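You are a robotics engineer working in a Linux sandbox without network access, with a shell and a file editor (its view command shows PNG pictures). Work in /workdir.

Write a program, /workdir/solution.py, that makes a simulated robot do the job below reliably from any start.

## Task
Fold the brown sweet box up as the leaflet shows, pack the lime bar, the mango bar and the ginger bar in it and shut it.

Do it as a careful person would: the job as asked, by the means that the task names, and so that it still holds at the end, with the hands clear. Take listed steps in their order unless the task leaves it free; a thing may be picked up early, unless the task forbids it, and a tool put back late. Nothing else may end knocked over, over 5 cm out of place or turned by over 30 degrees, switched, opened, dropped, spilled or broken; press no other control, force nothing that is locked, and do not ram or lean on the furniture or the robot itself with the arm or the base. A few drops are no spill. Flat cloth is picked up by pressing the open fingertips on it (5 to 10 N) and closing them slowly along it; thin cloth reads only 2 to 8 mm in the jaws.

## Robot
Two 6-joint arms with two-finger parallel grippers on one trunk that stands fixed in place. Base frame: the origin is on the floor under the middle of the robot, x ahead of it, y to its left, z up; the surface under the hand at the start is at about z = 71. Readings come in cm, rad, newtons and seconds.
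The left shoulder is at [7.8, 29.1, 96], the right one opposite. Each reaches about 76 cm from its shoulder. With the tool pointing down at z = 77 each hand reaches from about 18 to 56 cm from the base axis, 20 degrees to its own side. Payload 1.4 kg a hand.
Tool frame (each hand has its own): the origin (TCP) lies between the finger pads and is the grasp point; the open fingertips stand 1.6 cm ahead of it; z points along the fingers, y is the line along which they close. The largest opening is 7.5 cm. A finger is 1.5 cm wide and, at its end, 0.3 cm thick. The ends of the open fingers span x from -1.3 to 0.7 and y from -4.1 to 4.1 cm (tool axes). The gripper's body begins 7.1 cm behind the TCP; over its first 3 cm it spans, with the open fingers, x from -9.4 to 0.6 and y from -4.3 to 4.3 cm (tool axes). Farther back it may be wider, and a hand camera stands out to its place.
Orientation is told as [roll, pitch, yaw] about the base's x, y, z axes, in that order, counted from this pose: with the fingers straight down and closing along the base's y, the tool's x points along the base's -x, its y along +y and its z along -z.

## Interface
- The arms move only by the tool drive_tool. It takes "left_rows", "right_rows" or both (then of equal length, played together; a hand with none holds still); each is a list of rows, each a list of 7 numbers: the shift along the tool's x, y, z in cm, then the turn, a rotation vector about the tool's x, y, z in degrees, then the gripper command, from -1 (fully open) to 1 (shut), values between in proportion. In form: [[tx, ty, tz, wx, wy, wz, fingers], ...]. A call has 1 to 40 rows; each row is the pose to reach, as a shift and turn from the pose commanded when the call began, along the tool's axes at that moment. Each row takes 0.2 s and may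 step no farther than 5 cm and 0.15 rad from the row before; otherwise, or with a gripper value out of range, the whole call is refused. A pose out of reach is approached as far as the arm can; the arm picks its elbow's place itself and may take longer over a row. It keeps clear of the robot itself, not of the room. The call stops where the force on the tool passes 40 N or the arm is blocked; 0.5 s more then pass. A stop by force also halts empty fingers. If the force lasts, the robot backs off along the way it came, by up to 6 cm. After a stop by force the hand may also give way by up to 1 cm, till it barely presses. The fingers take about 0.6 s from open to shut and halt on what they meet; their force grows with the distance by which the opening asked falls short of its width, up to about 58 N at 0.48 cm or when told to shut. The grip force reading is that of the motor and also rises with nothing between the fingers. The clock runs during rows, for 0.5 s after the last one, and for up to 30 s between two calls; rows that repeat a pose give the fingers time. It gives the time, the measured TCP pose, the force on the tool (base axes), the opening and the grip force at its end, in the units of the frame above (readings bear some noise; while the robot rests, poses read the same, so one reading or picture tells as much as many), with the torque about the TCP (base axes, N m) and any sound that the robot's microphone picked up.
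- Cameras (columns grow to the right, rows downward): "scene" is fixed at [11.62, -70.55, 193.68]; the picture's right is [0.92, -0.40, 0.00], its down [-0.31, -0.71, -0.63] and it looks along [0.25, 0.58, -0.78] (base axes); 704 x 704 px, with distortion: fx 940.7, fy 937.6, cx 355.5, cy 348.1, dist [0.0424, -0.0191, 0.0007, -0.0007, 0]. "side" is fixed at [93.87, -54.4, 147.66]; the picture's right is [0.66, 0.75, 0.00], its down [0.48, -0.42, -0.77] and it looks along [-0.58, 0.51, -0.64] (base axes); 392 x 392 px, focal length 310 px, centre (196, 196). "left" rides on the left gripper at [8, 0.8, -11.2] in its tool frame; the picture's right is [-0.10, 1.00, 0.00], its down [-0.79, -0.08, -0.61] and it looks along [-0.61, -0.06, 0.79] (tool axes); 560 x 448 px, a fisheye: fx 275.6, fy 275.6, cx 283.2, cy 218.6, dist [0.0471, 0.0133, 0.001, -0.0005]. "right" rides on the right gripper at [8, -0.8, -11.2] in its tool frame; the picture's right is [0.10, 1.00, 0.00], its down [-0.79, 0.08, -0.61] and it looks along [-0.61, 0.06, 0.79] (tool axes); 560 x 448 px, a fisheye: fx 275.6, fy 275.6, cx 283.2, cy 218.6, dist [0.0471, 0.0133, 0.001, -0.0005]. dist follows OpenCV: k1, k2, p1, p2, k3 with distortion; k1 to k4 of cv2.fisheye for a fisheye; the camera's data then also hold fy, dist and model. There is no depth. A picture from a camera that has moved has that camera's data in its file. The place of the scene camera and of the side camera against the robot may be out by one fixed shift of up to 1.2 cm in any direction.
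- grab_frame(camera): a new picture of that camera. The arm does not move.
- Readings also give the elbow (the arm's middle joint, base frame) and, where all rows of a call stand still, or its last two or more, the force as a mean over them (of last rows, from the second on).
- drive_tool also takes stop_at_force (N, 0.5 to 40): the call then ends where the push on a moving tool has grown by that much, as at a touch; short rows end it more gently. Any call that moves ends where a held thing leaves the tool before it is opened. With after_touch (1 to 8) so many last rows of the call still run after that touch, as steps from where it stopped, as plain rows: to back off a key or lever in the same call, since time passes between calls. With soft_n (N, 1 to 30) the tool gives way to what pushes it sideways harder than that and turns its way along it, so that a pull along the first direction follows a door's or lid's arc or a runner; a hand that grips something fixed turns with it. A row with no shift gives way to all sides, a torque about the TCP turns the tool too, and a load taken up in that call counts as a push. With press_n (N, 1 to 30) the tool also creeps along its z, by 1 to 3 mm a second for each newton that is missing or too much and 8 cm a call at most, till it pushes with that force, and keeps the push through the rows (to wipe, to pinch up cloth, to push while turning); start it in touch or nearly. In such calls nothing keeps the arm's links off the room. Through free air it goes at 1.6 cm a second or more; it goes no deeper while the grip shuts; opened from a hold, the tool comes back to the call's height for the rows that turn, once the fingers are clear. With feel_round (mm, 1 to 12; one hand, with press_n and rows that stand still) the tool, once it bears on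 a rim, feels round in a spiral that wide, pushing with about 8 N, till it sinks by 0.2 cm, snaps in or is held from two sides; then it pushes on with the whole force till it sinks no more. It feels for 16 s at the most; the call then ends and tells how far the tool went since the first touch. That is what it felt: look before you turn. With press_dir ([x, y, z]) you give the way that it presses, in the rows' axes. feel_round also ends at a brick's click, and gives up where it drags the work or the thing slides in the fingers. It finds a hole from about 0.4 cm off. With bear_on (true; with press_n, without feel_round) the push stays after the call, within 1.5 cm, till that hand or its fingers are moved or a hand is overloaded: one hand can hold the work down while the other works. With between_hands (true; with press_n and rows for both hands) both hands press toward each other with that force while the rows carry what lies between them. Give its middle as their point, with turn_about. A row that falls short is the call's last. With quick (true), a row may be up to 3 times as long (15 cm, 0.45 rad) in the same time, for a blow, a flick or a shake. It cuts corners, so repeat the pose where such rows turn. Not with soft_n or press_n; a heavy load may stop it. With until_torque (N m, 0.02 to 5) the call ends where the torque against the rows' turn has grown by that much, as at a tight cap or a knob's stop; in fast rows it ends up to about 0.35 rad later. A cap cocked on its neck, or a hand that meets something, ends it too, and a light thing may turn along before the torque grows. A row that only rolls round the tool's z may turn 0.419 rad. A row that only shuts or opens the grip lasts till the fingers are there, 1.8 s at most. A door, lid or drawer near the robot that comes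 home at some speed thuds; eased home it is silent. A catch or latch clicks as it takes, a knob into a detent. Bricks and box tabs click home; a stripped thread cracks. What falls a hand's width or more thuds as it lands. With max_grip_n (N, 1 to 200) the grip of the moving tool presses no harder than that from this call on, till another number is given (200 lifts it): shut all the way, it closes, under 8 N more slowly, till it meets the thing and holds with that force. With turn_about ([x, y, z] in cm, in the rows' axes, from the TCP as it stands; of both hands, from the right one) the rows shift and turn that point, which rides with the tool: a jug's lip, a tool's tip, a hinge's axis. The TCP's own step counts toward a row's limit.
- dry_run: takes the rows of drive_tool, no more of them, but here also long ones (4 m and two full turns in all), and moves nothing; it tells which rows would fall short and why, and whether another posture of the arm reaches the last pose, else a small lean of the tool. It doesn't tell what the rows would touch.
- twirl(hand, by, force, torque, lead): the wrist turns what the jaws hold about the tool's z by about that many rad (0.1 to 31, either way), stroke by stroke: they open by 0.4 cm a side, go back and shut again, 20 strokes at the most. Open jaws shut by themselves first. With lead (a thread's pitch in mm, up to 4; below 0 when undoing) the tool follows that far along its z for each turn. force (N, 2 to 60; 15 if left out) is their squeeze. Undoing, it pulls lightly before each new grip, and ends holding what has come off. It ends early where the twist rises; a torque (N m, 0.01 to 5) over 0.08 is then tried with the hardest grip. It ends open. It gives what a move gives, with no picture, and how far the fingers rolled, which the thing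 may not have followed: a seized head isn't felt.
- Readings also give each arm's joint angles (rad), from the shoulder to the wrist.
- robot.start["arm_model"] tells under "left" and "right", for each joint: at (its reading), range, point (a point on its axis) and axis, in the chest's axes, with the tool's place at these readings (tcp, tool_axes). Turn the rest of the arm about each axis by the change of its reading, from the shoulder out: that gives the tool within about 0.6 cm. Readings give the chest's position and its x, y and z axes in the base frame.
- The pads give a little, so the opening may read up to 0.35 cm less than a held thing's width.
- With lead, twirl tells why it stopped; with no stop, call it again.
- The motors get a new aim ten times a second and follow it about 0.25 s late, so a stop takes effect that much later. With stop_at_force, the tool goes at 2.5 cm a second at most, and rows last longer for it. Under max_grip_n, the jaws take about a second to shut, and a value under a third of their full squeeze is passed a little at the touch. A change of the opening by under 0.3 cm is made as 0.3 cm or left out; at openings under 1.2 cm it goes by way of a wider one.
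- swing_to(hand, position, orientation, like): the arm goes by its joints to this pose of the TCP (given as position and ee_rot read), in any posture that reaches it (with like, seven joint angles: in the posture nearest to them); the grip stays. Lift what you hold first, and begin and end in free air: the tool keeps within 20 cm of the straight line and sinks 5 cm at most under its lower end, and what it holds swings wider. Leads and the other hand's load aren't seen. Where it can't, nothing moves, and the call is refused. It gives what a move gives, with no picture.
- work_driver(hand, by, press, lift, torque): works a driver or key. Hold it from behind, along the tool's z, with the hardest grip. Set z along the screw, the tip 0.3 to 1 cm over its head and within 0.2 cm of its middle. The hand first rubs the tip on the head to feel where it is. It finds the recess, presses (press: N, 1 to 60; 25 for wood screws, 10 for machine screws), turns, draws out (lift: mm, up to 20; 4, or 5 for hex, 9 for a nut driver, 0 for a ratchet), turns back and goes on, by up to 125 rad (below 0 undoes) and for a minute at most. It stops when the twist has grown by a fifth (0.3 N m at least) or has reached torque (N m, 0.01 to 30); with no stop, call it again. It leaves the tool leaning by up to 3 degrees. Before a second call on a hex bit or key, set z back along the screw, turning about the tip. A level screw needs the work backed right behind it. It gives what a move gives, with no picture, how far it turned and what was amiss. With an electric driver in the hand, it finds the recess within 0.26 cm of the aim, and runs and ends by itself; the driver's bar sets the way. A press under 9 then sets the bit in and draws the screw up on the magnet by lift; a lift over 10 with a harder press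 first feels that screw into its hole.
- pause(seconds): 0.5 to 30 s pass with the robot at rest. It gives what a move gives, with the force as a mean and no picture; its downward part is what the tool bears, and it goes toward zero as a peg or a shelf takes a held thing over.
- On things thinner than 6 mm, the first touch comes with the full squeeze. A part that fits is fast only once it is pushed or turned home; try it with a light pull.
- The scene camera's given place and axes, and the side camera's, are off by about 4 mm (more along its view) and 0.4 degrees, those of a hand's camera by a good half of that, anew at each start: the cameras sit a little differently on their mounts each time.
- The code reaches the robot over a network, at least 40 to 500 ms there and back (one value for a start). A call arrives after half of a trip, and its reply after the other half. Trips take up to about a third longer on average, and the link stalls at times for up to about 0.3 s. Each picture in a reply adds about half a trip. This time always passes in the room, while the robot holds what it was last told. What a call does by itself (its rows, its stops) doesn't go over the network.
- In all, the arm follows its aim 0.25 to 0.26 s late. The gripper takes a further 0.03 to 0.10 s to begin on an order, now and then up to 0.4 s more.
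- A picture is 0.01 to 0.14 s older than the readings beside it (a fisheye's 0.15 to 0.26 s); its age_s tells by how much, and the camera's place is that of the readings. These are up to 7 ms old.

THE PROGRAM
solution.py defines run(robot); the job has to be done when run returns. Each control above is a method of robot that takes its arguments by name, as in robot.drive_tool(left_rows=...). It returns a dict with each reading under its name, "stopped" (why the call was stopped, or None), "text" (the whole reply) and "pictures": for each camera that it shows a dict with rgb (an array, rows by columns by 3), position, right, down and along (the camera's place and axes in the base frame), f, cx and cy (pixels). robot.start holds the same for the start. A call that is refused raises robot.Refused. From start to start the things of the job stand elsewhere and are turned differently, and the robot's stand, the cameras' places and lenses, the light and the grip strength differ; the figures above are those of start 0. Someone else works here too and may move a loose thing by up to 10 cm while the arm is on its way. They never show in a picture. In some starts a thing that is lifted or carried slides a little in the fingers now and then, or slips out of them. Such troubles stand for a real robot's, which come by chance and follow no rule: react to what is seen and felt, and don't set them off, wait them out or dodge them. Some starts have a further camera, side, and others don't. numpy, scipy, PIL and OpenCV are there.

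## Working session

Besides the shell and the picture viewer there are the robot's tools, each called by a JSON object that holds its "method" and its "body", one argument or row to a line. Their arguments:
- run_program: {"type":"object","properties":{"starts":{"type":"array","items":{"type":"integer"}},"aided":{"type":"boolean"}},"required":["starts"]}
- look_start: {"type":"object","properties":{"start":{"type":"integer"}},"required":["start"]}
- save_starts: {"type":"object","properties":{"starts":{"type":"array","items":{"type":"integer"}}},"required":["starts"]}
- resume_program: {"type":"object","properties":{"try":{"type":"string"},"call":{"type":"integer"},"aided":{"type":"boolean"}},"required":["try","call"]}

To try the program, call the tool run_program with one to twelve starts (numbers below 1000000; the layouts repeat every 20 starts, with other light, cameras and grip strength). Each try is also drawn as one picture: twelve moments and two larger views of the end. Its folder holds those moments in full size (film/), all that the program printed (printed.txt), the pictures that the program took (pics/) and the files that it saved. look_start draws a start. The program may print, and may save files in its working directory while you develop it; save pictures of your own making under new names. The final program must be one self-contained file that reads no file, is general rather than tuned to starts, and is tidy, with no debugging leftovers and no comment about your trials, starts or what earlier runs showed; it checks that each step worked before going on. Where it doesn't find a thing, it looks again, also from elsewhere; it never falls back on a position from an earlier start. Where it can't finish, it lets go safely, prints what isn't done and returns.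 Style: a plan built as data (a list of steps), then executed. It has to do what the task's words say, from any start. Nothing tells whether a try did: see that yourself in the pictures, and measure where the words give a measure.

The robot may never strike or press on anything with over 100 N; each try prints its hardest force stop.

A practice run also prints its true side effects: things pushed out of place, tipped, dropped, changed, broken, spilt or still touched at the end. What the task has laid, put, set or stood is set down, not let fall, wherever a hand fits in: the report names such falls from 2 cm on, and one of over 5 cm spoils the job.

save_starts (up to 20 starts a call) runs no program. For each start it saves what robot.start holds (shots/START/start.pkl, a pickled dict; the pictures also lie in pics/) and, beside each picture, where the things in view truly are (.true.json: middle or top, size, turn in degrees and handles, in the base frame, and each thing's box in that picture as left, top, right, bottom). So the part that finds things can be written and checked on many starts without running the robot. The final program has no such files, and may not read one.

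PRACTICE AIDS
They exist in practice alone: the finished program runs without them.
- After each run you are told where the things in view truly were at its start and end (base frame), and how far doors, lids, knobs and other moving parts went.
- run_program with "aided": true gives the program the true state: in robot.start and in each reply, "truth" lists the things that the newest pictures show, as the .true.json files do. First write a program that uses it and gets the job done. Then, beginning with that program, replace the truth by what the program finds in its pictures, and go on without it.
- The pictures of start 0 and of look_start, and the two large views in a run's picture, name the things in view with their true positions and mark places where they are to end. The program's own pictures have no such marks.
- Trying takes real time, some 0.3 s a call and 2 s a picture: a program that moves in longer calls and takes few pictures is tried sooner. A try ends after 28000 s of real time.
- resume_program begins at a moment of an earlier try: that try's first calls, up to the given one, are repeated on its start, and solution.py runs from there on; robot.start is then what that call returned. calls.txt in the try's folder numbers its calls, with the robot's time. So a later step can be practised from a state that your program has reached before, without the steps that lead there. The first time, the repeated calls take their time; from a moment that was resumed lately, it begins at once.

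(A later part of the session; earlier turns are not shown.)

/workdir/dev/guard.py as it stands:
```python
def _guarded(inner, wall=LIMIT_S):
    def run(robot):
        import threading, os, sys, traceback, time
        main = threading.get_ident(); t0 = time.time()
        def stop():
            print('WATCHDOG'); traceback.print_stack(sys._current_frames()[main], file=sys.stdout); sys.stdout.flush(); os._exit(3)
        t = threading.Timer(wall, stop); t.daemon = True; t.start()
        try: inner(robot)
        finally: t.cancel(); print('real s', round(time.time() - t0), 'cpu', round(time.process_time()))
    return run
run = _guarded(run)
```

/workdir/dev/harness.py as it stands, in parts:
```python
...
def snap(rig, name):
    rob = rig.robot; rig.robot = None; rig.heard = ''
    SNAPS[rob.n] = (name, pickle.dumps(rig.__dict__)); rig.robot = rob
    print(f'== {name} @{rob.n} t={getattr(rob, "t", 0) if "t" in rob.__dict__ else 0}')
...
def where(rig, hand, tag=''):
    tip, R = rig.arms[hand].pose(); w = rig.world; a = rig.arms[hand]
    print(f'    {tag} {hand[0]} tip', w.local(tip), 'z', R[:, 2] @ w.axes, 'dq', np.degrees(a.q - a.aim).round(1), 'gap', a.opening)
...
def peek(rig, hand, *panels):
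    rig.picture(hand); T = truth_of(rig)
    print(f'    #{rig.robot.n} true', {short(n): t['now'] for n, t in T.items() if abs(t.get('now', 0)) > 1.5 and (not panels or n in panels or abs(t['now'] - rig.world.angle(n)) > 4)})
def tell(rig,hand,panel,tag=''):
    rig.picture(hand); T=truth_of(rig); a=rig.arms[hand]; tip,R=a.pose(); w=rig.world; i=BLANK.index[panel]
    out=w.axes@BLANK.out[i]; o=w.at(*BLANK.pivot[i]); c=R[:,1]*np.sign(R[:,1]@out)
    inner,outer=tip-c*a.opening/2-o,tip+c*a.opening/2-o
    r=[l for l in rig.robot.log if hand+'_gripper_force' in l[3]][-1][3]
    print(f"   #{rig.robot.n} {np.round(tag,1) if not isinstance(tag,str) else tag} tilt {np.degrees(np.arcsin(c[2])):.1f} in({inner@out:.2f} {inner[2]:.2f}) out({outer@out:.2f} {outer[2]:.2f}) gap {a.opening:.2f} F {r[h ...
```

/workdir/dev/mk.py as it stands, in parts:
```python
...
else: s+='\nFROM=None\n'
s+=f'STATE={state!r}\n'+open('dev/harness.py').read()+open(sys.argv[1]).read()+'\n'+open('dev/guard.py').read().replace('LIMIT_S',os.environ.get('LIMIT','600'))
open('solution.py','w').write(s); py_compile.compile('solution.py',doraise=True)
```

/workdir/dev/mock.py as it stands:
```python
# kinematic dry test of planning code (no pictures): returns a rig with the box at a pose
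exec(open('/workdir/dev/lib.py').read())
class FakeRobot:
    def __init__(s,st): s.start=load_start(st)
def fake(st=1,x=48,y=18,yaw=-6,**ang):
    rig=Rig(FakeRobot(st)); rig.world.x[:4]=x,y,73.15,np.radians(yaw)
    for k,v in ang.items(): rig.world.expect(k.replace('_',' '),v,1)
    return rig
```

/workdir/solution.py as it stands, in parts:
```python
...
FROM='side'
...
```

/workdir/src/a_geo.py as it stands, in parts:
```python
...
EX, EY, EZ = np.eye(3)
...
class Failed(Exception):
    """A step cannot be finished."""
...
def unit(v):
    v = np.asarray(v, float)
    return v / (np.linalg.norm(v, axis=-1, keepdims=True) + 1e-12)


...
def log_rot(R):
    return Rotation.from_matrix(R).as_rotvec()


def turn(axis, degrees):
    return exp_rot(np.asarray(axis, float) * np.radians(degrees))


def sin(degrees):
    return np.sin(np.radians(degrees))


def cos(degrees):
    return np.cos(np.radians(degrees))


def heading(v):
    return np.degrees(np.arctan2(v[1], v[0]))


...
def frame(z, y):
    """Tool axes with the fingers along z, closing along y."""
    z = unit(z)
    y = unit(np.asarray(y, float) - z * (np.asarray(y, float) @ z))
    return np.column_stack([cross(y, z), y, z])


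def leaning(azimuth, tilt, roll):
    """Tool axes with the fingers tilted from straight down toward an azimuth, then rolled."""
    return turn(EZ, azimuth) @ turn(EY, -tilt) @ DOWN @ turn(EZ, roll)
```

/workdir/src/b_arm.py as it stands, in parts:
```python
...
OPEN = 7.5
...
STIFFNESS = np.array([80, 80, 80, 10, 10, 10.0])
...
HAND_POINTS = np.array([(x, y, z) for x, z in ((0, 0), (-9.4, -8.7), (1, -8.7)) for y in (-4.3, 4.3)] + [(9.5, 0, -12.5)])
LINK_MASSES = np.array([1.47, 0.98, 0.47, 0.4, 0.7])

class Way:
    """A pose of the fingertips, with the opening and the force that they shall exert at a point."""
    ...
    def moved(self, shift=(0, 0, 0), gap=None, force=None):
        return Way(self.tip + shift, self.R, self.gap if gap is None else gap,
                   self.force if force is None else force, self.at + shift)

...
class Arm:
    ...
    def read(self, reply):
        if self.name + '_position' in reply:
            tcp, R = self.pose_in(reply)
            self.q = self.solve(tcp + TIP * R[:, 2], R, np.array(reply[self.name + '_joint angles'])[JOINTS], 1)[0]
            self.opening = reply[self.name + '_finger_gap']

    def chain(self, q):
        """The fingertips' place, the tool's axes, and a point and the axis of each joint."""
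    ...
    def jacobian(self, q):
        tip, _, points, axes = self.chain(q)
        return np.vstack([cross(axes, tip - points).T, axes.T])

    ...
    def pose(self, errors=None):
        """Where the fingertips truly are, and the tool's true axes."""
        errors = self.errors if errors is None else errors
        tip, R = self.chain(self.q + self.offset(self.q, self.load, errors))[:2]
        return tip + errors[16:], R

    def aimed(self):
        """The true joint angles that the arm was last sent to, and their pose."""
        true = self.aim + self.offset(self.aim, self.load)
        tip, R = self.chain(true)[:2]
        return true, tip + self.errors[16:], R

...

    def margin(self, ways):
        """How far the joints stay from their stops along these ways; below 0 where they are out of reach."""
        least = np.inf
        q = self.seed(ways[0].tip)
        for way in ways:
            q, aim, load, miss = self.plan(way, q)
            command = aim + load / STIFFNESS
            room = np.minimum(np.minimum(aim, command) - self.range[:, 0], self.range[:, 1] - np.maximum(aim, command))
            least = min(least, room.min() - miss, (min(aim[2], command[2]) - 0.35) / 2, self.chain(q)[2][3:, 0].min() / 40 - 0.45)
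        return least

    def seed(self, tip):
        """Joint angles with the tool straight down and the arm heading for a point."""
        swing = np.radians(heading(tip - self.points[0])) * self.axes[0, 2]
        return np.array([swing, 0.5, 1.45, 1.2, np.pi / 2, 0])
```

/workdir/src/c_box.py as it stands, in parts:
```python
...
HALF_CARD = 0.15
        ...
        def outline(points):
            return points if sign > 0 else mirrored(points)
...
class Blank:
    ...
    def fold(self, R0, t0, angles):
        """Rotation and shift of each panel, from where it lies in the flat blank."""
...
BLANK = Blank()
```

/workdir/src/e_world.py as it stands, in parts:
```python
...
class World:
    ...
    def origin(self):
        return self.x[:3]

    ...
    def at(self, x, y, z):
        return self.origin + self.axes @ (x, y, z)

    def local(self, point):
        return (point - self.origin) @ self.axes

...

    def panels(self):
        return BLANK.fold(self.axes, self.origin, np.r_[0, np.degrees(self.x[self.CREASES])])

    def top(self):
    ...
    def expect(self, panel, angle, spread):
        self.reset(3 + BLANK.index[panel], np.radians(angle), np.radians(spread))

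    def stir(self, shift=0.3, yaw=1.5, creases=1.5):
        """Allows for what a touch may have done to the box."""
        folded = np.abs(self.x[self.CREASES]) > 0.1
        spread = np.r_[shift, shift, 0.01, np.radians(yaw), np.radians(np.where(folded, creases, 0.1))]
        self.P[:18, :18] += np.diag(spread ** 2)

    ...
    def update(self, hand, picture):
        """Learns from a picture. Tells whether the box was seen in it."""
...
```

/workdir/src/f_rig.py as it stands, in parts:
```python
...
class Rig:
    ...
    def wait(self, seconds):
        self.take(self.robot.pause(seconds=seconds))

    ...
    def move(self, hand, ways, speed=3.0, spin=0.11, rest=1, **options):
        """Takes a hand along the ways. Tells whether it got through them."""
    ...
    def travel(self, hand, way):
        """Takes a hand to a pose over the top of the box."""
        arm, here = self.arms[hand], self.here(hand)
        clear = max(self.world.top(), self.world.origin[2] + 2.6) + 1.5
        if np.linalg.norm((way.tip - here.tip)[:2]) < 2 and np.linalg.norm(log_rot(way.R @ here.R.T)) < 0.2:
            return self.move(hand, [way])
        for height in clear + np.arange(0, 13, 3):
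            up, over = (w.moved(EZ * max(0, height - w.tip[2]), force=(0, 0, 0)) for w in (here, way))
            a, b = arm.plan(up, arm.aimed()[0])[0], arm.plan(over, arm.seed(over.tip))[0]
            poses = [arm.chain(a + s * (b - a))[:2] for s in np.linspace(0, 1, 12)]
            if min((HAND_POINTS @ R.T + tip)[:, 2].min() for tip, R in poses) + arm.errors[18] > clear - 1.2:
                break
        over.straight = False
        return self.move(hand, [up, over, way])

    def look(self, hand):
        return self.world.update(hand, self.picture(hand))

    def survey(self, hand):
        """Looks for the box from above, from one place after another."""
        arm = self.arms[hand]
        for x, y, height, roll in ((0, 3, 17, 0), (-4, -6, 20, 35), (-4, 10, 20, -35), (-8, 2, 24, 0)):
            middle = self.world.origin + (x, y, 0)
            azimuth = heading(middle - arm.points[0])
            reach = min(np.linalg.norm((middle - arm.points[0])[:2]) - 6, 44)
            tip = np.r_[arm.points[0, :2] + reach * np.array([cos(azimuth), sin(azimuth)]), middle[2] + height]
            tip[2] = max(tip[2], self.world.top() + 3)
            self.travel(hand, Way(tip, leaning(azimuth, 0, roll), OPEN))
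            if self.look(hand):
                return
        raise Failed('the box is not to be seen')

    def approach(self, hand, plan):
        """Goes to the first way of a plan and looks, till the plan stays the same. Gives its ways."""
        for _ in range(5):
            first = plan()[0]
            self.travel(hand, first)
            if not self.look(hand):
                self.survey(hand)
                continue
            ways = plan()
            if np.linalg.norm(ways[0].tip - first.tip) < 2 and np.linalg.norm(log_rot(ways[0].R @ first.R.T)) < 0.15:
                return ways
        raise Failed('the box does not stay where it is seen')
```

View /workdir/runs/030_start1/film.png

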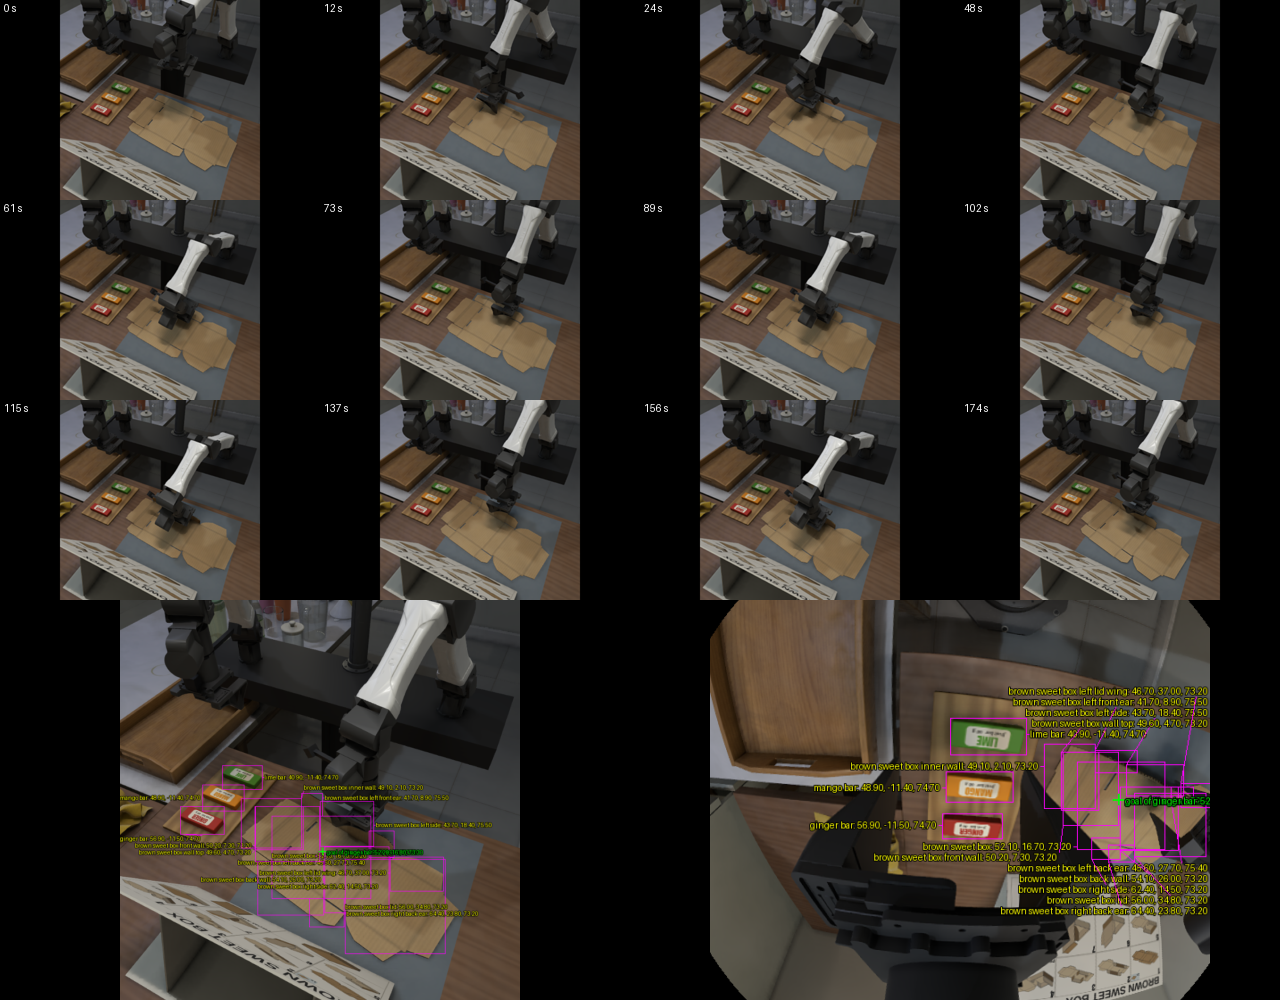

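```bash
cd /workdir && python3 - <<'EOF'
s=open('src/b_arm.py').read()
s=s.replace('''LINK_MASSES =''','''HAND_BALLS = np.array([(-0.5, 0, -1.5, 1.5), (-2.5, 0, -5.5, 3.2), (-1.5, 0, -10.5, 4.5), (-7, 0, -10.5, 4.5),
                       (4, 0, -12.5, 2), (8, 0, -12.7, 2.2), (-4.45, 0, -14.5, 3.8), (-4.45, 0, -18.2, 3.8)])
LINK_MASSES =''')
s=s[:s.index("    def margin(self, ways):")]+'''    def balls(self, q):
        """The middles and radii of balls that fill the hand, the wrist and the forearm."""
        tip, R, points, _ = self.chain(q)
        hand = HAND_BALLS[:, :3] @ R.T + tip
        forearm = points[3] + np.linspace(0, 1, 6)[:, None] * (points[2] - points[3])
        middles = np.vstack([hand, points[4] + 0.5 * (points[4] - hand[-1]), forearm])
        return middles + self.errors[16:], np.r_[HAND_BALLS[:, 3], [4] * 7]

    def margin(self, ways, other=None):
        """How far the joints stay from their stops, and the arm from the other's balls; below 0 where they do not."""
        least = np.inf
        q = self.seed(ways[0].tip)
        for way in ways:
            q, aim, load, miss = self.plan(way, q)
            command = aim + load / STIFFNESS
            room = np.minimum(np.minimum(aim, command) - self.range[:, 0], self.range[:, 1] - np.maximum(aim, command))
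            middles, radii = self.balls(q)
            least = min(least, room.min() - miss, (min(aim[2], command[2]) - 0.35) / 2, (middles[:10, 0] - radii[:10]).min() / 40 - 0.35)
            if other is not None:
                apart = np.linalg.norm(middles[:, None] - other[0], axis=2) - radii[:, None] - other[1]
                least = min(least, (apart.min() - 1.5) / 25)
            if least < -0.1:
                break
        return least

'''+s[s.index("    def seed(self, tip):"):]
open('src/b_arm.py','w').write(s)

s=open('src/f_rig.py').read()
s=s.replace('''        over.straight = False
        return self.move(hand, [up, over, way])
''','''        over.straight = False
        self.move(hand, [up, over, way])
        if np.abs(arm.q - arm.aim).max() > 0.04:
            arm.command, arm.aim = arm.command + arm.q - arm.aim, arm.q.copy()
            self.move(hand, [way])

    def park(self, hand):
        """Takes a hand out of the other's way."""
        arm = self.arms[hand]
        azimuth = 25 * np.sign(arm.points[0, 1])
        tip = np.r_[arm.points[0, :2] + 24 * np.array([cos(azimuth), sin(azimuth)]), 96]
        self.travel(hand, Way(tip, leaning(azimuth, 0, 0), OPEN))

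    def choose(self, hand, options, what):
        """The best of several (ways to check, bonus, result) that the arm can reach."""
        arm, other = self.arms[hand], self.arms['left' if hand == 'right' else 'right']
        balls, now = other.balls(other.aimed()[0]), self.here(hand).R
        best = (-np.inf, None)
        for ways, bonus, result in options:
            bonus -= 0.02 * np.linalg.norm(log_rot(ways[0].R @ now.T))
            if 0.15 + bonus > best[0]:
                room = arm.margin(ways, balls)
                if room > 0.02 and min(room, 0.15) + bonus > best[0]:
                    best = (min(room, 0.15) + bonus, result)
        if best[1] is None:
            raise Failed(f'the {hand} hand cannot reach {what}')
        return best[1]

    def insist(self, hand, way, direction, most):
        """Pushes harder along a direction till the fingertips have got to their place. Gives the way with that push."""
        arm = self.arms[hand]
        for _ in range(3):
            short = (way.tip - arm.pose()[0]) @ direction
            J = direction @ arm.jacobian(arm.q)[:3]
            push = np.clip(way.force @ direction + short / (0.01 * J @ (J / STIFFNESS)), 0, most)
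            if short < 0.12 or push < way.force @ direction + 0.2:
                break
            way = way.moved(force=way.force + (push - way.force @ direction) * direction)
            self.move(hand, [way], speed=0.5)
        return way
''').replace("            return self.move(hand, [way])\n","            self.move(hand, [way])\n            return\n")
open('src/f_rig.py','w').write(s)

s=open('src/e_world.py').read()
s=s.replace('''    def panels(self):
        return BLANK.fold(self.axes, self.origin, np.r_[0, np.degrees(self.x[self.CREASES])])
''','''    def panels(self, changed=()):
        angles = np.r_[0, np.degrees(self.x[self.CREASES])]
        for panel, angle in dict(changed).items():
            angles[BLANK.index[panel]] = angle
        return BLANK.fold(self.axes, self.origin, angles)

    def spot(self, panel, out, along=0.0, changed=()):
        """A point in a panel, counted from the middle of its crease, with the way out there and the inner normal."""
        i = BLANK.index[panel]
        R, t = (part[i] for part in self.panels(changed))
        return R @ (BLANK.pivot[i] + out * BLANK.out[i] + along * BLANK.axis[i]) + t, R @ BLANK.out[i], R[:, 2]
''')
open('src/e_world.py','w').write(s)
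EOF
cat > src/g_fold.py <<'EOF'


# ---------------------------------------------------------------- folding a flap with one hand

def springs_to(fold):
    """The angle at which a crease comes to rest after it was held at this one."""
    return max(0.0, 0.63 * fold - 7)


def fold_for(rest):
    return (rest + 7) / 0.63


class Pliers:
    """One fingertip pins the panel that lies on the table while the other finger folds its flap up and over.

    Points are (u, z) across the crease: u runs from the crease out along the flat flap.
    """

    def __init__(self, world, panel, length, start, along, flip):
        i = BLANK.index[panel]
        self.out = world.axes @ BLANK.out[i]
        self.origin = world.at(*(BLANK.pivot[i] + along * BLANK.axis[i]))
        self.length, self.flip, self.start = length, flip, max(0.0, start)
        self.pin = np.array([-min(OPEN - 0.75 - self.face(self.start, 1)[-1, 0], length + 0.7), HALF_CARD])
        self.force = np.interp(start, (10, 45), (25, 17))

    def face(self, angle, side):
        """Points on the flap's outer (1) or inner (-1) face."""
        radius = np.linspace(0, self.length, 60)[:, None]
        return radius * (cos(angle), sin(angle)) + side * HALF_CARD * np.array([sin(angle), -cos(angle)])

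    def way(self, tilt, gap, lift=0.0, press=0.0):
        closing = cos(tilt) * self.out + sin(tilt) * EZ
        pin = self.origin + self.pin[0] * self.out + (self.pin[1] + lift + 0.15 * abs(sin(tilt))) * EZ
        R = frame(sin(tilt) * self.out - cos(tilt) * EZ, self.flip * closing)
        return Way(pin + (0.15 + gap / 2) * closing, R, gap, -press * EZ, pin)

    def stroke(self, goal, most_tilt):
        """Angles of the flap, each with the tool's tilt and opening. The flap's edge sticks to the pad until it is steep."""
        tilt = -np.degrees(0.3 / (self.length - self.pin[0])) * (self.start < 8)
        edge = self.face(self.start, 1)[-1] - self.pin
        depth = edge @ (-sin(tilt), cos(tilt))
        steps, widest = [], tilt
        for angle in np.linspace(self.start, goal, int((goal - self.start) / 2.5) + 2):
            outer, inner = self.face(angle, 1) - self.pin, self.face(angle, -1) - self.pin
            if angle - widest < 42:
                widest = heading(outer[-1]) - np.degrees(np.arcsin(min(1, depth / np.linalg.norm(outer[-1]))))
            if widest > min(most_tilt, 23):
                break
            midway = heading(outer[32])
            tilt = min(max(widest, min(1.2 * (angle - max(self.start, 55)), midway)), most_tilt, midway + max(0, 95 - angle))
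            closing, up = np.array([cos(tilt), sin(tilt)]), np.array([-sin(tilt), cos(tilt)])
            if (inner @ closing).min() < 0.4:
                break
            steps.append((angle, tilt, (outer[outer @ up > min(0, depth) - 0.02] @ closing).max() - 0.15))
        return steps

    def ways(self, steps):
        """The ways down onto the card, through the stroke, and off it again."""
        _, tilt, gap = steps[0]
        wide = min(gap + 0.5, OPEN)
        over = self.length * sin(min(self.start + 10, 90)) + 1.5
        down = [self.way(tilt, wide, over), self.way(tilt, wide, 0.8), self.way(tilt, wide, -0.3), self.way(tilt, wide, 0, self.force)]
        stroke, squeezed = [], OPEN
        for angle, tilt, gap in steps:
            stroke.append(self.way(tilt, gap, 0, np.interp(angle - tilt, (40, 70), (self.force, 16))))
            squeezed = stroke[-1].gap = min(squeezed, gap - np.interp(angle - tilt, (35, 65), (1.2, 0)))
        rest = springs_to(steps[-1][0])
        free = min(OPEN, self.face(rest, 1)[-1, 0] - self.pin[0] + 1.5)
        back = [self.way(t, g + 0.2, 0, 14) for a, t, g in steps[::-4] if a > max(rest, 95)]
        away = [self.way(tilt / 2, free, 0, 14), self.way(2, free, 0, 5), self.way(2, free, 0.5),
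                self.way(2, free, self.length * sin(min(rest + 15, 90)) + 1.8)]
        return down, stroke, back + away


def plan_pliers(rig, panel, length, start, goal, places):
    """The most effective stroke that the left arm can reach."""
    options = []
    for most_tilt in (38, 32, 27, 22, 18):
        for along in places:
            for flip in (1, -1):
                pliers = Pliers(rig.world, panel, length, start, along, flip)
                checks = [pliers.way(-2, 7, 0, 25), pliers.way(most_tilt, 3, 0, 16)]
                options.append((checks, 0.008 * most_tilt - 0.01 * abs(along), (pliers, most_tilt)))
    pliers, most_tilt = rig.choose('left', options, 'the ' + panel)
    steps = pliers.stroke(min(goal, 176 if start > 3 else 27), most_tilt)
    return steps[-1][0], pliers.ways(steps)


def fold_flap(rig, panel, rest, most, places=(0, -2.5, 2.5)):
    """Folds a flap, stroke by stroke and by `most` at the most, till it stays at the angle `rest`."""
    world, goal = rig.world, fold_for(rest + 2)
    i = BLANK.index[panel]
    flaps = ['wall top', 'inner wall'] if panel == 'wall top' else [panel]
    length = np.quantile((BLANK.outline[BLANK.index[flaps[-1]]] - BLANK.pivot[i]) @ BLANK.out[i], 1 if len(flaps) == 1 else 0.5)

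    def angle():
        return heading(np.array([world.axes @ BLANK.out[i], EZ]) @ world.spot(flaps[-1], 1)[1])

    def plan():
        return plan_pliers(rig, panel, length, angle(), min(goal, most), places)

    for _ in range(10):
        rig.approach('left', lambda: plan()[1][0])
        if angle() >= rest - 2:
            return
        reached, (down, stroke, away) = plan()
        print(f'     stroke {angle():.0f} -> {reached:.0f}')  # DEV
        rig.move('left', down[:2], max_grip_n=13 if angle() < 45 else 25)
        if rig.move('left', down[2:], speed=0.8) and rig.move('left', stroke[:1], rest=5) and rig.move('left', stroke[1:], spin=0.055):
            tell(rig, 'left', panel)  # DEV
            rig.wait(4)
        else:
            away = [rig.here('left').moved(gap=OPEN), away[-1]]
        rig.move('left', away, speed=1.5, max_grip_n=25)
        goal += 4 * (reached > goal - 1)
        world.stir()
        for flap in flaps:
            world.expect(flap, springs_to(reached) / len(flaps), 20 / len(flaps))
    raise Failed(f'the {panel} does not stay folded')


# ---------------------------------------------------------------- sliding the box

def slide_box(rig, x, y, yaw):
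    """Takes the box by its near side and slides it to where both hands reach it."""
    world = rig.world

    def plan():
        options = []
        point, out, normal = world.spot('left side', 1.8)
        for flip in (1, -1):
            grasp = Way(point, frame(-out, flip * normal), 0)
            carry = []
            for s in np.linspace(0, 1, 6):
                Q = turn(EZ, s * (yaw - world.yaw))
                middle = world.origin + s * np.array([x - world.origin[0], y - world.origin[1], 0])
                carry.append(Way(middle + Q @ (point - world.origin) + 0.25 * EZ, Q @ grasp.R, 0))
            options.append(([grasp, carry[-1]], 0, [grasp.moved(5 * out, 3.5), grasp.moved(gap=3.5), grasp] + carry))
        return rig.choose('left', options, 'the near side')

    for _ in range(4):
        ways = rig.approach('left', plan)
        if np.hypot(x - world.origin[0], y - world.origin[1]) < 1.2 and abs(yaw - world.yaw) < 4:
            return
        rig.move('left', ways[:2], speed=1.5, max_grip_n=18)
        rig.move('left', ways[2:3], rest=7)
        rig.move('left', ways[3:] + [ways[-1].moved(-0.25 * EZ)], speed=1.0, spin=0.06)
        rig.move('left', [ways[-1].moved(-0.25 * EZ, 3.5)], rest=3)
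        rig.move('left', [ways[-1].moved(-5 * ways[-1].R[:, 2], 3.5)], speed=1.5)
        world.x[[0, 1, 3]] = x, y, np.radians(yaw)
        world.stir(1, 4)
    raise Failed('the box does not come along')


# ---------------------------------------------------------------- pushing with one hand while the other holds

FINGERS = np.array([(x, y, -h) for h in np.arange(0, 8.1, 0.5) for x in (0.6, -0.8 - h) for y in (-0.3 - 0.23 * h, 0.3 + 0.23 * h)])


def hold_down(rig, hand, x, y, azimuths, tilts, force=16):
    """Presses the shut fingers on a place of the flat card, and leaves them there."""
    world = rig.world

    def plan():
        point = world.at(x, y, HALF_CARD + 0.2)
        toward = heading(point - rig.arms[hand].points[0])
        options = []
        for azimuth in azimuths:
            for tilt in tilts:
                for roll in (90, -90):
                    way = Way(point, leaning(toward + azimuth, tilt, roll), 0)
                    ways = [way.moved(5 * EZ), way.moved(EZ), way.moved(-0.3 * EZ), way.moved(force=-force * EZ)]
                    options.append((ways[::3], -0.002 * abs(azimuth - azimuths[0]) - 0.004 * abs(tilt - tilts[0]), ways))
        return rig.choose(hand, options, 'the box')

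    ways = rig.approach(hand, plan)
    rig.move(hand, ways[:2], max_grip_n=10)
    if not rig.move(hand, ways[2:], speed=0.8):
        raise Failed(f'the {hand} hand cannot hold the box down')


def lift_off(rig, hand, height=5):
    here = rig.here(hand)
    rig.move(hand, [here.moved(force=(0, 0, 0)), here.moved(height * EZ)], speed=1.5)


def plan_ear(rig, ear, goal):
    """Ways that bring the left hand's shut fingers down behind an ear, push it round and let it go."""
    world, start = rig.world, rig.world.angle(ear)
    radius, top = (4.3 if 'front' in ear else 3.7), world.origin[2] + 4.6
    toward = heading(world.spot(ear, 0)[0] - rig.arms['left'].points[0])

    def pushing(R, angle, force=0.0):
        point, _, normal = world.spot(ear, radius, changed={ear: angle})
        tip = np.r_[point[:2], world.origin[2] + 1.3]
        fingers = tip + FINGERS @ R.T
        height = top + 6 * sin(angle) * cos(world.angle(ear.split()[0] + ' side')) * (angle > 0)
        reach = ((fingers[fingers[:, 2] < height] - point) @ normal).max() + HALF_CARD
        flat = unit(normal * (1, 1, 0))
        return Way(tip - reach * flat / (flat @ normal), R, 0, force * flat, point), reach

    options = []
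    for tilt in (0, 12, 22):
        for roll in range(-105, 106, 15):
            R = leaning(toward, tilt, roll)
            (first, _), (middle, wide), (last, reach) = pushing(R, start - 14), pushing(R, 80), pushing(R, goal, 3)
            options.append(([first, middle, last], -0.05 * reach - 0.015 * wide - 0.002 * tilt, R))
    R = rig.choose('left', options, 'the ' + ear)
    first = pushing(R, start - 14)[0]
    push = [pushing(R, angle, np.interp(angle, (start, goal), (0.5, 2)))[0] for angle in np.arange(goal, start - 10, -10)[::-1]]
    back = [pushing(R, angle)[0] for angle in np.linspace(goal - 10, springs_to(goal) - 22, 6)]
    return [first.moved(6 * EZ), first], push, back + [back[-1].moved(6 * EZ)]


def fold_ear(rig, ear, rest=88):
    world, goal = rig.world, fold_for(rest + 1)
    for _ in range(5):
        rig.approach('left', lambda: plan_ear(rig, ear, goal)[0])
        if world.angle(ear) >= rest - 4:
            return
        down, push, back = plan_ear(rig, ear, goal)
        rig.move('left', down, speed=1.5)
        rig.move('left', push, speed=1.0)
        where(rig, 'left', 'ear')  # DEV
        peek(rig, 'left')  # DEV
        last = rig.insist('left', push[-1], unit(push[-1].force), 7)
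        print('     force', last.force)  # DEV
        peek(rig, 'left')  # DEV
        rig.wait(4)
        rig.move('left', back, speed=1.2)
        world.stir()
        world.expect(ear, springs_to(goal), 20)
        goal = min(goal + 6, 168)
    raise Failed(f'the {ear} does not stay folded')
EOF
cat > dev/x2.py <<'EOF'
def find(rig):
    rig.world.update('left',rig.robot.start['pictures']['left']); rig.survey('left')
STEPS=[('find',find),
 ('side',fold_flap,'left side',79,141),
 ('slide',slide_box,42,18.5,-8),
 ('far',fold_flap,'right side',79,141),
 ('parkl',lambda r:r.park('left')),
 ('holdf',hold_down,'right',0,-15.5,(20,0),(35,42)),
 ('lfe',fold_ear,'left front ear'),
 ('rfe',fold_ear,'right front ear'),
 ('lbe',fold_ear,'left back ear'),
 ('rbe',fold_ear,'right back ear'),
]
def main(rig):
    names=[s[0] for s in STEPS]
    for name,f,*a in STEPS[names.index(FROM) if FROM else 0:]:
        snap(rig,name)
        if name==UNTIL: return
        f(rig,*a)
    snap(rig,'end')
EOF
sed -i "s/^s+=f'STATE=/s+='UNTIL=%r\\\\n'%os.environ.get('UNTIL')\ns+=f'STATE=/" dev/mk.py && cat dev/mk.py && python3 - <<'EOF'
exec(open('/workdir/dev/mock.py').read())
t=time.time()
for st,x,y,yaw in ((1,48,18,-6),(19,52.3,15.4,12),(13,45.6,13.5,-21),(16,46.3,16.4,31),(3,45,17,-30)):
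    rig=fake(st,x,y,yaw)
    for s in (0,7,20,30,60):
        r,(d,k,a)=plan_pliers(rig,'left side',4.73,s,140,(0,-2.5,2.5)); print(s,round(r),round(np.degrees(np.arccos(-k[-1].R[2,2]))),round(k[-1].gap,1),end=' | ')
    print()
rig=fake(1,42,18.5,-8,left_side=80)
for s in (0,7,20,30,60):
    r,(d,k,a)=plan_pliers(rig,'right side',4.73,s,140,(0,-2.5,2.5)); print(s,round(r),round(np.degrees(np.arccos(-k[-1].R[2,2]))),round(k[-1].gap,1),end=' | ')
print(time.time()-t)
rig=fake(1,42,18.5,-8,left_side=80,right_side=80); w=rig.world
a=rig.arms['right']; p=w.at(0,-15.5,.35); way=Way(p,leaning(heading(p-a.points[0])+20,35,90),0); print(a.margin([way])); a.aim=a.plan(way,a.seed(p))[1]; b=a.balls(a.aimed()[0])
for e in ('left front ear','right front ear','left back ear','right back ear'):
    t=time.time(); d,p,k=plan_ear(rig,e,150); print(e,'x',d[0].R[:,0]@w.axes,'z',d[0].R[:,2]@w.axes,w.local(d[1].tip),w.local(p[-1].tip),rig.arms['left'].margin(d+p+k,b),time.time()-t)
EOF
```

```text
#!/usr/bin/env python3
"""mk.py exp.py [RUN CALL] ; env LIMIT"""
import sys,glob,pickle,base64,zlib,os,py_compile
os.chdir('/workdir')
s=''.join(open(f).read() for f in sorted(glob.glob('src/*.py')))
state=None
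if len(sys.argv)>2:
    d=pickle.load(open(glob.glob(f'runs/{sys.argv[2]}*/dev.pkl')[0],'rb')); n=int(sys.argv[3]); name,blob=d['snaps'][n]
    state=(n,base64.b64encode(zlib.compress(blob)).decode(),); s+=f'\nFROM={name!r}\n'
else: s+='\nFROM=None\n'
s+='UNTIL=%r\n'%os.environ.get('UNTIL')
s+=f'STATE={state!r}\n'+open('dev/harness.py').read()+open(sys.argv[1]).read()+'\n'+open('dev/guard.py').read().replace('LIMIT_S',os.environ.get('LIMIT','600'))
open('solution.py','w').write(s); py_compile.compile('solution.py',doraise=True)
0 27 16 5.2 | 7 41 22 5.0 | 20 54 23 4.8 | 30 138 27 1.7 | 60 140 27 2.9 | 
0 27 16 5.2 | 7 41 22 5.0 | 20 52 21 4.8 | 30 130 18 2.0 | 60 140 18 3.1 | 
0 27 16 5.2 | 7 41 22 5.0 | 20 54 23 4.8 | 30 138 27 1.7 | 60 140 27 2.9 | 
0 27 16 5.2 | 7 41 22 5.0 | 20 54 23 4.8 | 30 140 32 1.6 | 60 140 32 2.8 | 
0 27 16 5.2 | 7 41 22 5.0 | 20 54 23 4.8 | 30 140 32 1.6 | 60 140 27 2.9 | 
0 27 16 5.2 | 7 41 22 5.0 | 20 54 23 4.8 | 30 140 38 1.6 | 60 140 34 2.7 | 3.414505958557129
0.3320534907537872
left front ear x [-1.   -0.09  0.  ] z [ 0.  0. -1.] [-13.88  -9.94   1.3 ] [-5.56 -3.65  1.3 ] -0.03729353673537045 0.249664306640625
right front ear x [-0.98  0.01 -0.2 ] z [ 0.2  -0.06 -0.98] [ 11.4  -10.56   1.3 ] [ 3.78 -4.69  1.3 ] 0.09065218536911451 0.4531993865966797
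left back ear x [-0.86 -0.51  0.  ] z [ 0.  0. -1.] [-13.75   9.35   1.3 ] [-5.91  4.13  1.3 ] 0.15309148503268433 0.17116737365722656
right back ear x [-0.49 -0.87  0.  ] z [ 0.  0. -1.] [11.02 10.04  1.3 ] [5.93 4.12 1.3 ] 0.19327928161837066 0.15033292770385742
```

```bash
cd /workdir && python3 - <<'EOF'
s=open('src/g_fold.py').read()
s=s.replace("min(goal, 176 if start > 3 else 27)","min(goal, 27 if start < 3 else 112 if start < 45 else 176)")
s=s.replace("""            (first, _), (middle, wide), (last, reach) = pushing(R, start - 14), pushing(R, 80), pushing(R, goal, 3)
            options.append(([first, middle, last], -0.05 * reach - 0.015 * wide - 0.002 * tilt, R))
""","""            ways, reaches = zip(*(pushing(R, angle) for angle in np.linspace(start - 14, goal, 5)))
            options.append((ways, -0.03 * reaches[-1] - 0.03 * np.mean(reaches) - 0.002 * tilt, R))
""")
open('src/g_fold.py','w').write(s)
EOF
python3 - <<'EOF'
exec(open('/workdir/dev/mock.py').read())
rig=fake(1,42,18.5,-8,left_side=80,right_side=80); w=rig.world
a=rig.arms['right']; p=w.at(0,-15.5,.35); way=Way(p,leaning(heading(p-a.points[0])+20,35,90),0); print(a.margin([way])); a.aim=a.plan(way,a.seed(p))[1]; b=a.balls(a.aimed()[0])
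for e in ('left front ear','right front ear','left back ear','right back ear'):
    t=time.time(); d,p,k=plan_ear(rig,e,150); print(e,'x',d[0].R[:,0]@w.axes,'z',d[0].R[:,2]@w.axes,w.local(d[1].tip),w.local(p[-1].tip),rig.arms['left'].margin(d+p+k,b),rig.arms['left'].margin(d+p+k),time.time()-t)
EOF
LIMIT=1500 dev/mk.py dev/x2.py 025 2
```

```text
0.3320534907537872
left front ear x [-0.92 -0.35 -0.15] z [ 0.19 -0.09 -0.98] [-12.66 -10.25   1.3 ] [-4.78 -4.11  1.3 ] 0.009698246809819046 0.04755960884419985 0.5655746459960938
right front ear x [-0.94  0.27 -0.21] z [ 0.2  -0.06 -0.98] [ 11.78 -10.47   1.3 ] [ 4.16 -4.47  1.3 ] 0.07895959852931853 0.1986680656127608 0.6244165897369385
left back ear x [-0.49 -0.87  0.  ] z [ 0.  0. -1.] [-13.16   9.5    1.3 ] [-5.85  4.17  1.3 ] 0.23171189487956056 0.23171189487956056 0.24602866172790527
right back ear x [-0.49 -0.87  0.  ] z [ 0.  0. -1.] [11.02 10.04  1.3 ] [5.93 4.12 1.3 ] 0.19327928161837066 0.19327928161837066 0.25544190406799316
```

{"method": "resume_program", "body": {
  "try": "025_start1",
  "call": 2,
  "aided": true
}}

```text
start 1: the program ran to its end; ended at 211 s after 86 calls; force stops 2, the hardest at 40 N; side effects: none; picture: runs/031_start1/film.png
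truly, at the start (base frame, cm): brown sweet box middle [48.5, 18.4, 73.1], turned -6.0 degrees; lime bar middle [40.9, -11.4, 74.7], turned -91.0 degrees; brown sweet box inside top [48.5, 18.5, 73.3], turned -6.0 degrees; mango bar middle [48.9, -11.4, 74.7], turned -91.0 degrees; ginger bar middle [56.9, -11.5, 74.7], turned -91.0 degrees; brown sweet box left side middle [38.0, 19.6, 73.1], turned to -0.0 degrees (shut 90.0, open 0.0); brown sweet box left front ear middle [36.9, 9.9, 73.1], turned to -0.0 degrees (shut 90.0, open 0.0); brown sweet box left back ear middle [39.1, 29.0, 73.1], turned to 0.0 degrees (shut 90.0, open 0.0); sweets board middle [48.9, -11.4, 73.4], turned -91.0 degrees; brown sweet box front wall middle [47.4, 8.9, 73.1], turned to -0.0 degrees (shut 90.0, open 0.0); brown sweet box wall top middle [47.1, 6.2, 73.1], turned to -0.0 degrees (shut 90.0, open 0.0); brown sweet box back wall middle [49.5, 27.8, 73.1], turned to -0.0 degrees (shut 90.0, open 0.0); brown sweet box inner wall middle [46.8, 3.6, 73.1], turned to 0.0 degrees (shut 90.0, open 0.0); brown sweet box left lid wing middle [41.2, 38.2, 73.1], turned to 0.0 degrees (shut 90.0, open 0.0); brown sweet box right side middle [58.9, 17.2, 73.1], turned to -0.0 degrees (shut 90.0, open 0.0); brown sweet box lid middle [50.6, 36.8, 73.1], turned to 0.0 degrees (shut 90.0, open 0.0)
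truly, at the end (base frame, cm): brown sweet box middle [53.8, 18.3, 73.2], turned -6.0 degrees; lime bar middle [40.9, -11.4, 74.7], turned -91.0 degrees; brown sweet box inside top [53.9, 18.5, 73.3], turned -6.0 degrees; mango bar middle [48.9, -11.4, 74.7], turned -91.0 degrees; ginger bar middle [56.9, -11.5, 74.7], turned -91.0 degrees; brown sweet box left side middle [44.7, 19.3, 75.3], turned to 63.4 degrees (shut 90.0, open 0.0); brown sweet box left back ear middle [45.7, 28.7, 75.2], turned to -0.0 degrees (shut 90.0, open 0.0); brown sweet box left front ear middle [43.7, 9.6, 75.3], turned to -0.0 degrees (shut 90.0, open 0.0); brown sweet box back wall middle [54.8, 27.8, 73.2], turned to -0.0 degrees (shut 90.0, open 0.0); brown sweet box front wall middle [52.8, 8.8, 73.2], turned to 0.1 degrees (shut 90.0, open 0.0); brown sweet box wall top middle [52.6, 6.1, 73.2], turned to -0.1 degrees (shut 90.0, open 0.0); brown sweet box inner wall middle [52.3, 3.5, 73.2], turned to -0.0 degrees (shut 90.0, open 0.0); brown sweet box right side middle [64.3, 17.2, 73.2], turned to 0.5 degrees (shut 90.0, open 0.0); brown sweet box left lid wing middle [46.4, 38.0, 73.2], turned to 0.0 degrees (shut 90.0, open 0.0); brown sweet box lid middle [55.8, 36.7, 73.1], turned to 0.0 degrees (shut 90.0, open 0.0); brown sweet box right back ear middle [65.3, 26.6, 73.2], turned to 0.0 degrees (shut 90.0, open 0.0)
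truly, parts that move: brown sweet box left side turns from 90 (shut) to 0 (open) degrees: -0 at the start, -0 to 110.9 on the way, 63.4 at the end; brown sweet box left front ear turns from 90 (shut) to 0 (open) degrees: -0 at the start, -0 to -0 on the way, -0 at the end; brown sweet box left back ear turns from 90 (shut) to 0 (open) degrees: 0 at the start, 0 to 0 on the way, -0 at the end; brown sweet box front wall turns from 90 (shut) to 0 (open) degrees: -0 at the start, -0 to 0.2 on the way, 0.1 at the end; brown sweet box wall top turns from 90 (shut) to 0 (open) degrees: -0 at the start, -0.1 to -0 on the way, -0.1 at the end; brown sweet box back wall turns from 90 (shut) to 0 (open) degrees: -0 at the start, -0 to -0 on the way, -0 at the end; brown sweet box inner wall turns from 90 (shut) to 0 (open) degrees: 0 at the start, 0 to 0 on the way, -0 at the end; brown sweet box left lid wing turns from 90 (shut) to 0 (open) degrees: 0 at the start, 0 to 0 on the way, 0 at the end
real s 283 cpu 9
```

```bash
cd /workdir && cat $(ls -d runs/* | tail -1)/out.txt
```

```text
== side @2 t=0
  #4 l 0.90/78 box 46.7 17.8 -6 err(-1.8 -0.6 -0.1 -0 t0)
     stroke -0 -> 27
   #9  tilt 16.8 in(-1.74 -0.03) out(4.32 1.80) gap 6.34 F 7.0 flap 26.2
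  #13 l 0.86/82 box 46.6 17.6 -7 err(-1.8 -0.8 -0.2 0 t0) ls 10/10
     stroke 10 -> 43
   #18  tilt 23.6 in(-1.34 -0.02) out(3.91 2.27) gap 5.73 F 7.1 flap 40.6
  #22 l 0.88/78 box 46.9 17.7 -7 err(-1.7 -0.7 -0.2 0 t0) ls 16/16
     stroke 16 -> 48
   #27  tilt 23.1 in(-0.91 -0.04) out(3.76 1.96) gap 5.08 F 4.5 flap 42.0
  #31 l 0.90/78 box 47.2 17.8 -6 err(-1.8 -0.7 -0.2 1 t0) ls 20/20
     stroke 20 -> 52
   #36  tilt 22.9 in(-1.04 -0.03) out(3.53 1.89) gap 4.96 F 0.1 flap 47.1
  #40 l 0.90/80 box 47.6 17.8 -7 err(-1.7 -0.8 -0.2 0 t0) ls 23/24
     stroke 23 -> 58
   #45  tilt 23.9 in(-1.02 -0.04) out(3.40 1.91) gap 4.83 F 0.0 flap 51.4
  #49 l 0.91/78 box 48.0 18.0 -7 err(-1.7 -0.7 -0.2 0 t0) ls 26/27
     stroke 26 -> 61
   #53 stopped in row 4 (left hand): the force on the tool passed its limit at 40 N (the readings are from after the stop); the commanded pose is now the measured one
  #56 l 0.90/81 box 48.7 17.8 -6 err(-1.8 -0.7 -0.2 0 t0)
     stroke 28 -> 112
   #61  tilt 32.3 in(-0.64 0.03) out(2.68 2.13) gap 3.93 F 12.6 flap 60.5
  #65 l 0.91/102 box 49.4 17.8 -6 err(-1.9 -0.7 -0.2 -1 t0) ls 31/31
     stroke 31 -> 112
   #70  tilt 32.4 in(-0.86 0.09) out(2.44 2.19) gap 3.91 F 14.1 flap 60.4
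  #74 l 0.92/103 box 50.3 17.9 -6 err(-1.9 -0.7 -0.1 0 t0)
     stroke 32 -> 112
   #78 stopped in row 27 (left hand): the force on the tool passed its limit at 40 N (the readings are from after the stop); the commanded pose is now the measured one
  #81 l 0.91/97 box 51.9 17.6 -6 err(-2.0 -0.7 -0.1 -0 t0) ls 35/35
     stroke 35 -> 112
   #86  tilt 22.1 in(-2.73 -0.02) out(-0.44 0.91) gap 2.48 F 0.7 flap 110.9
Traceback (most recent call last):
  File "solution.py", line 1160, in run
    try: main(rig)
         ~~~~^^^^^
  File "solution.py", line 1190, in main
    f(rig,*a)
    ~^^^^^^^^
  File "solution.py", line 969, in fold_flap
    raise Failed(f'the {panel} does not stay folded')
<run_path>.Failed: the left side does not stay folded
```

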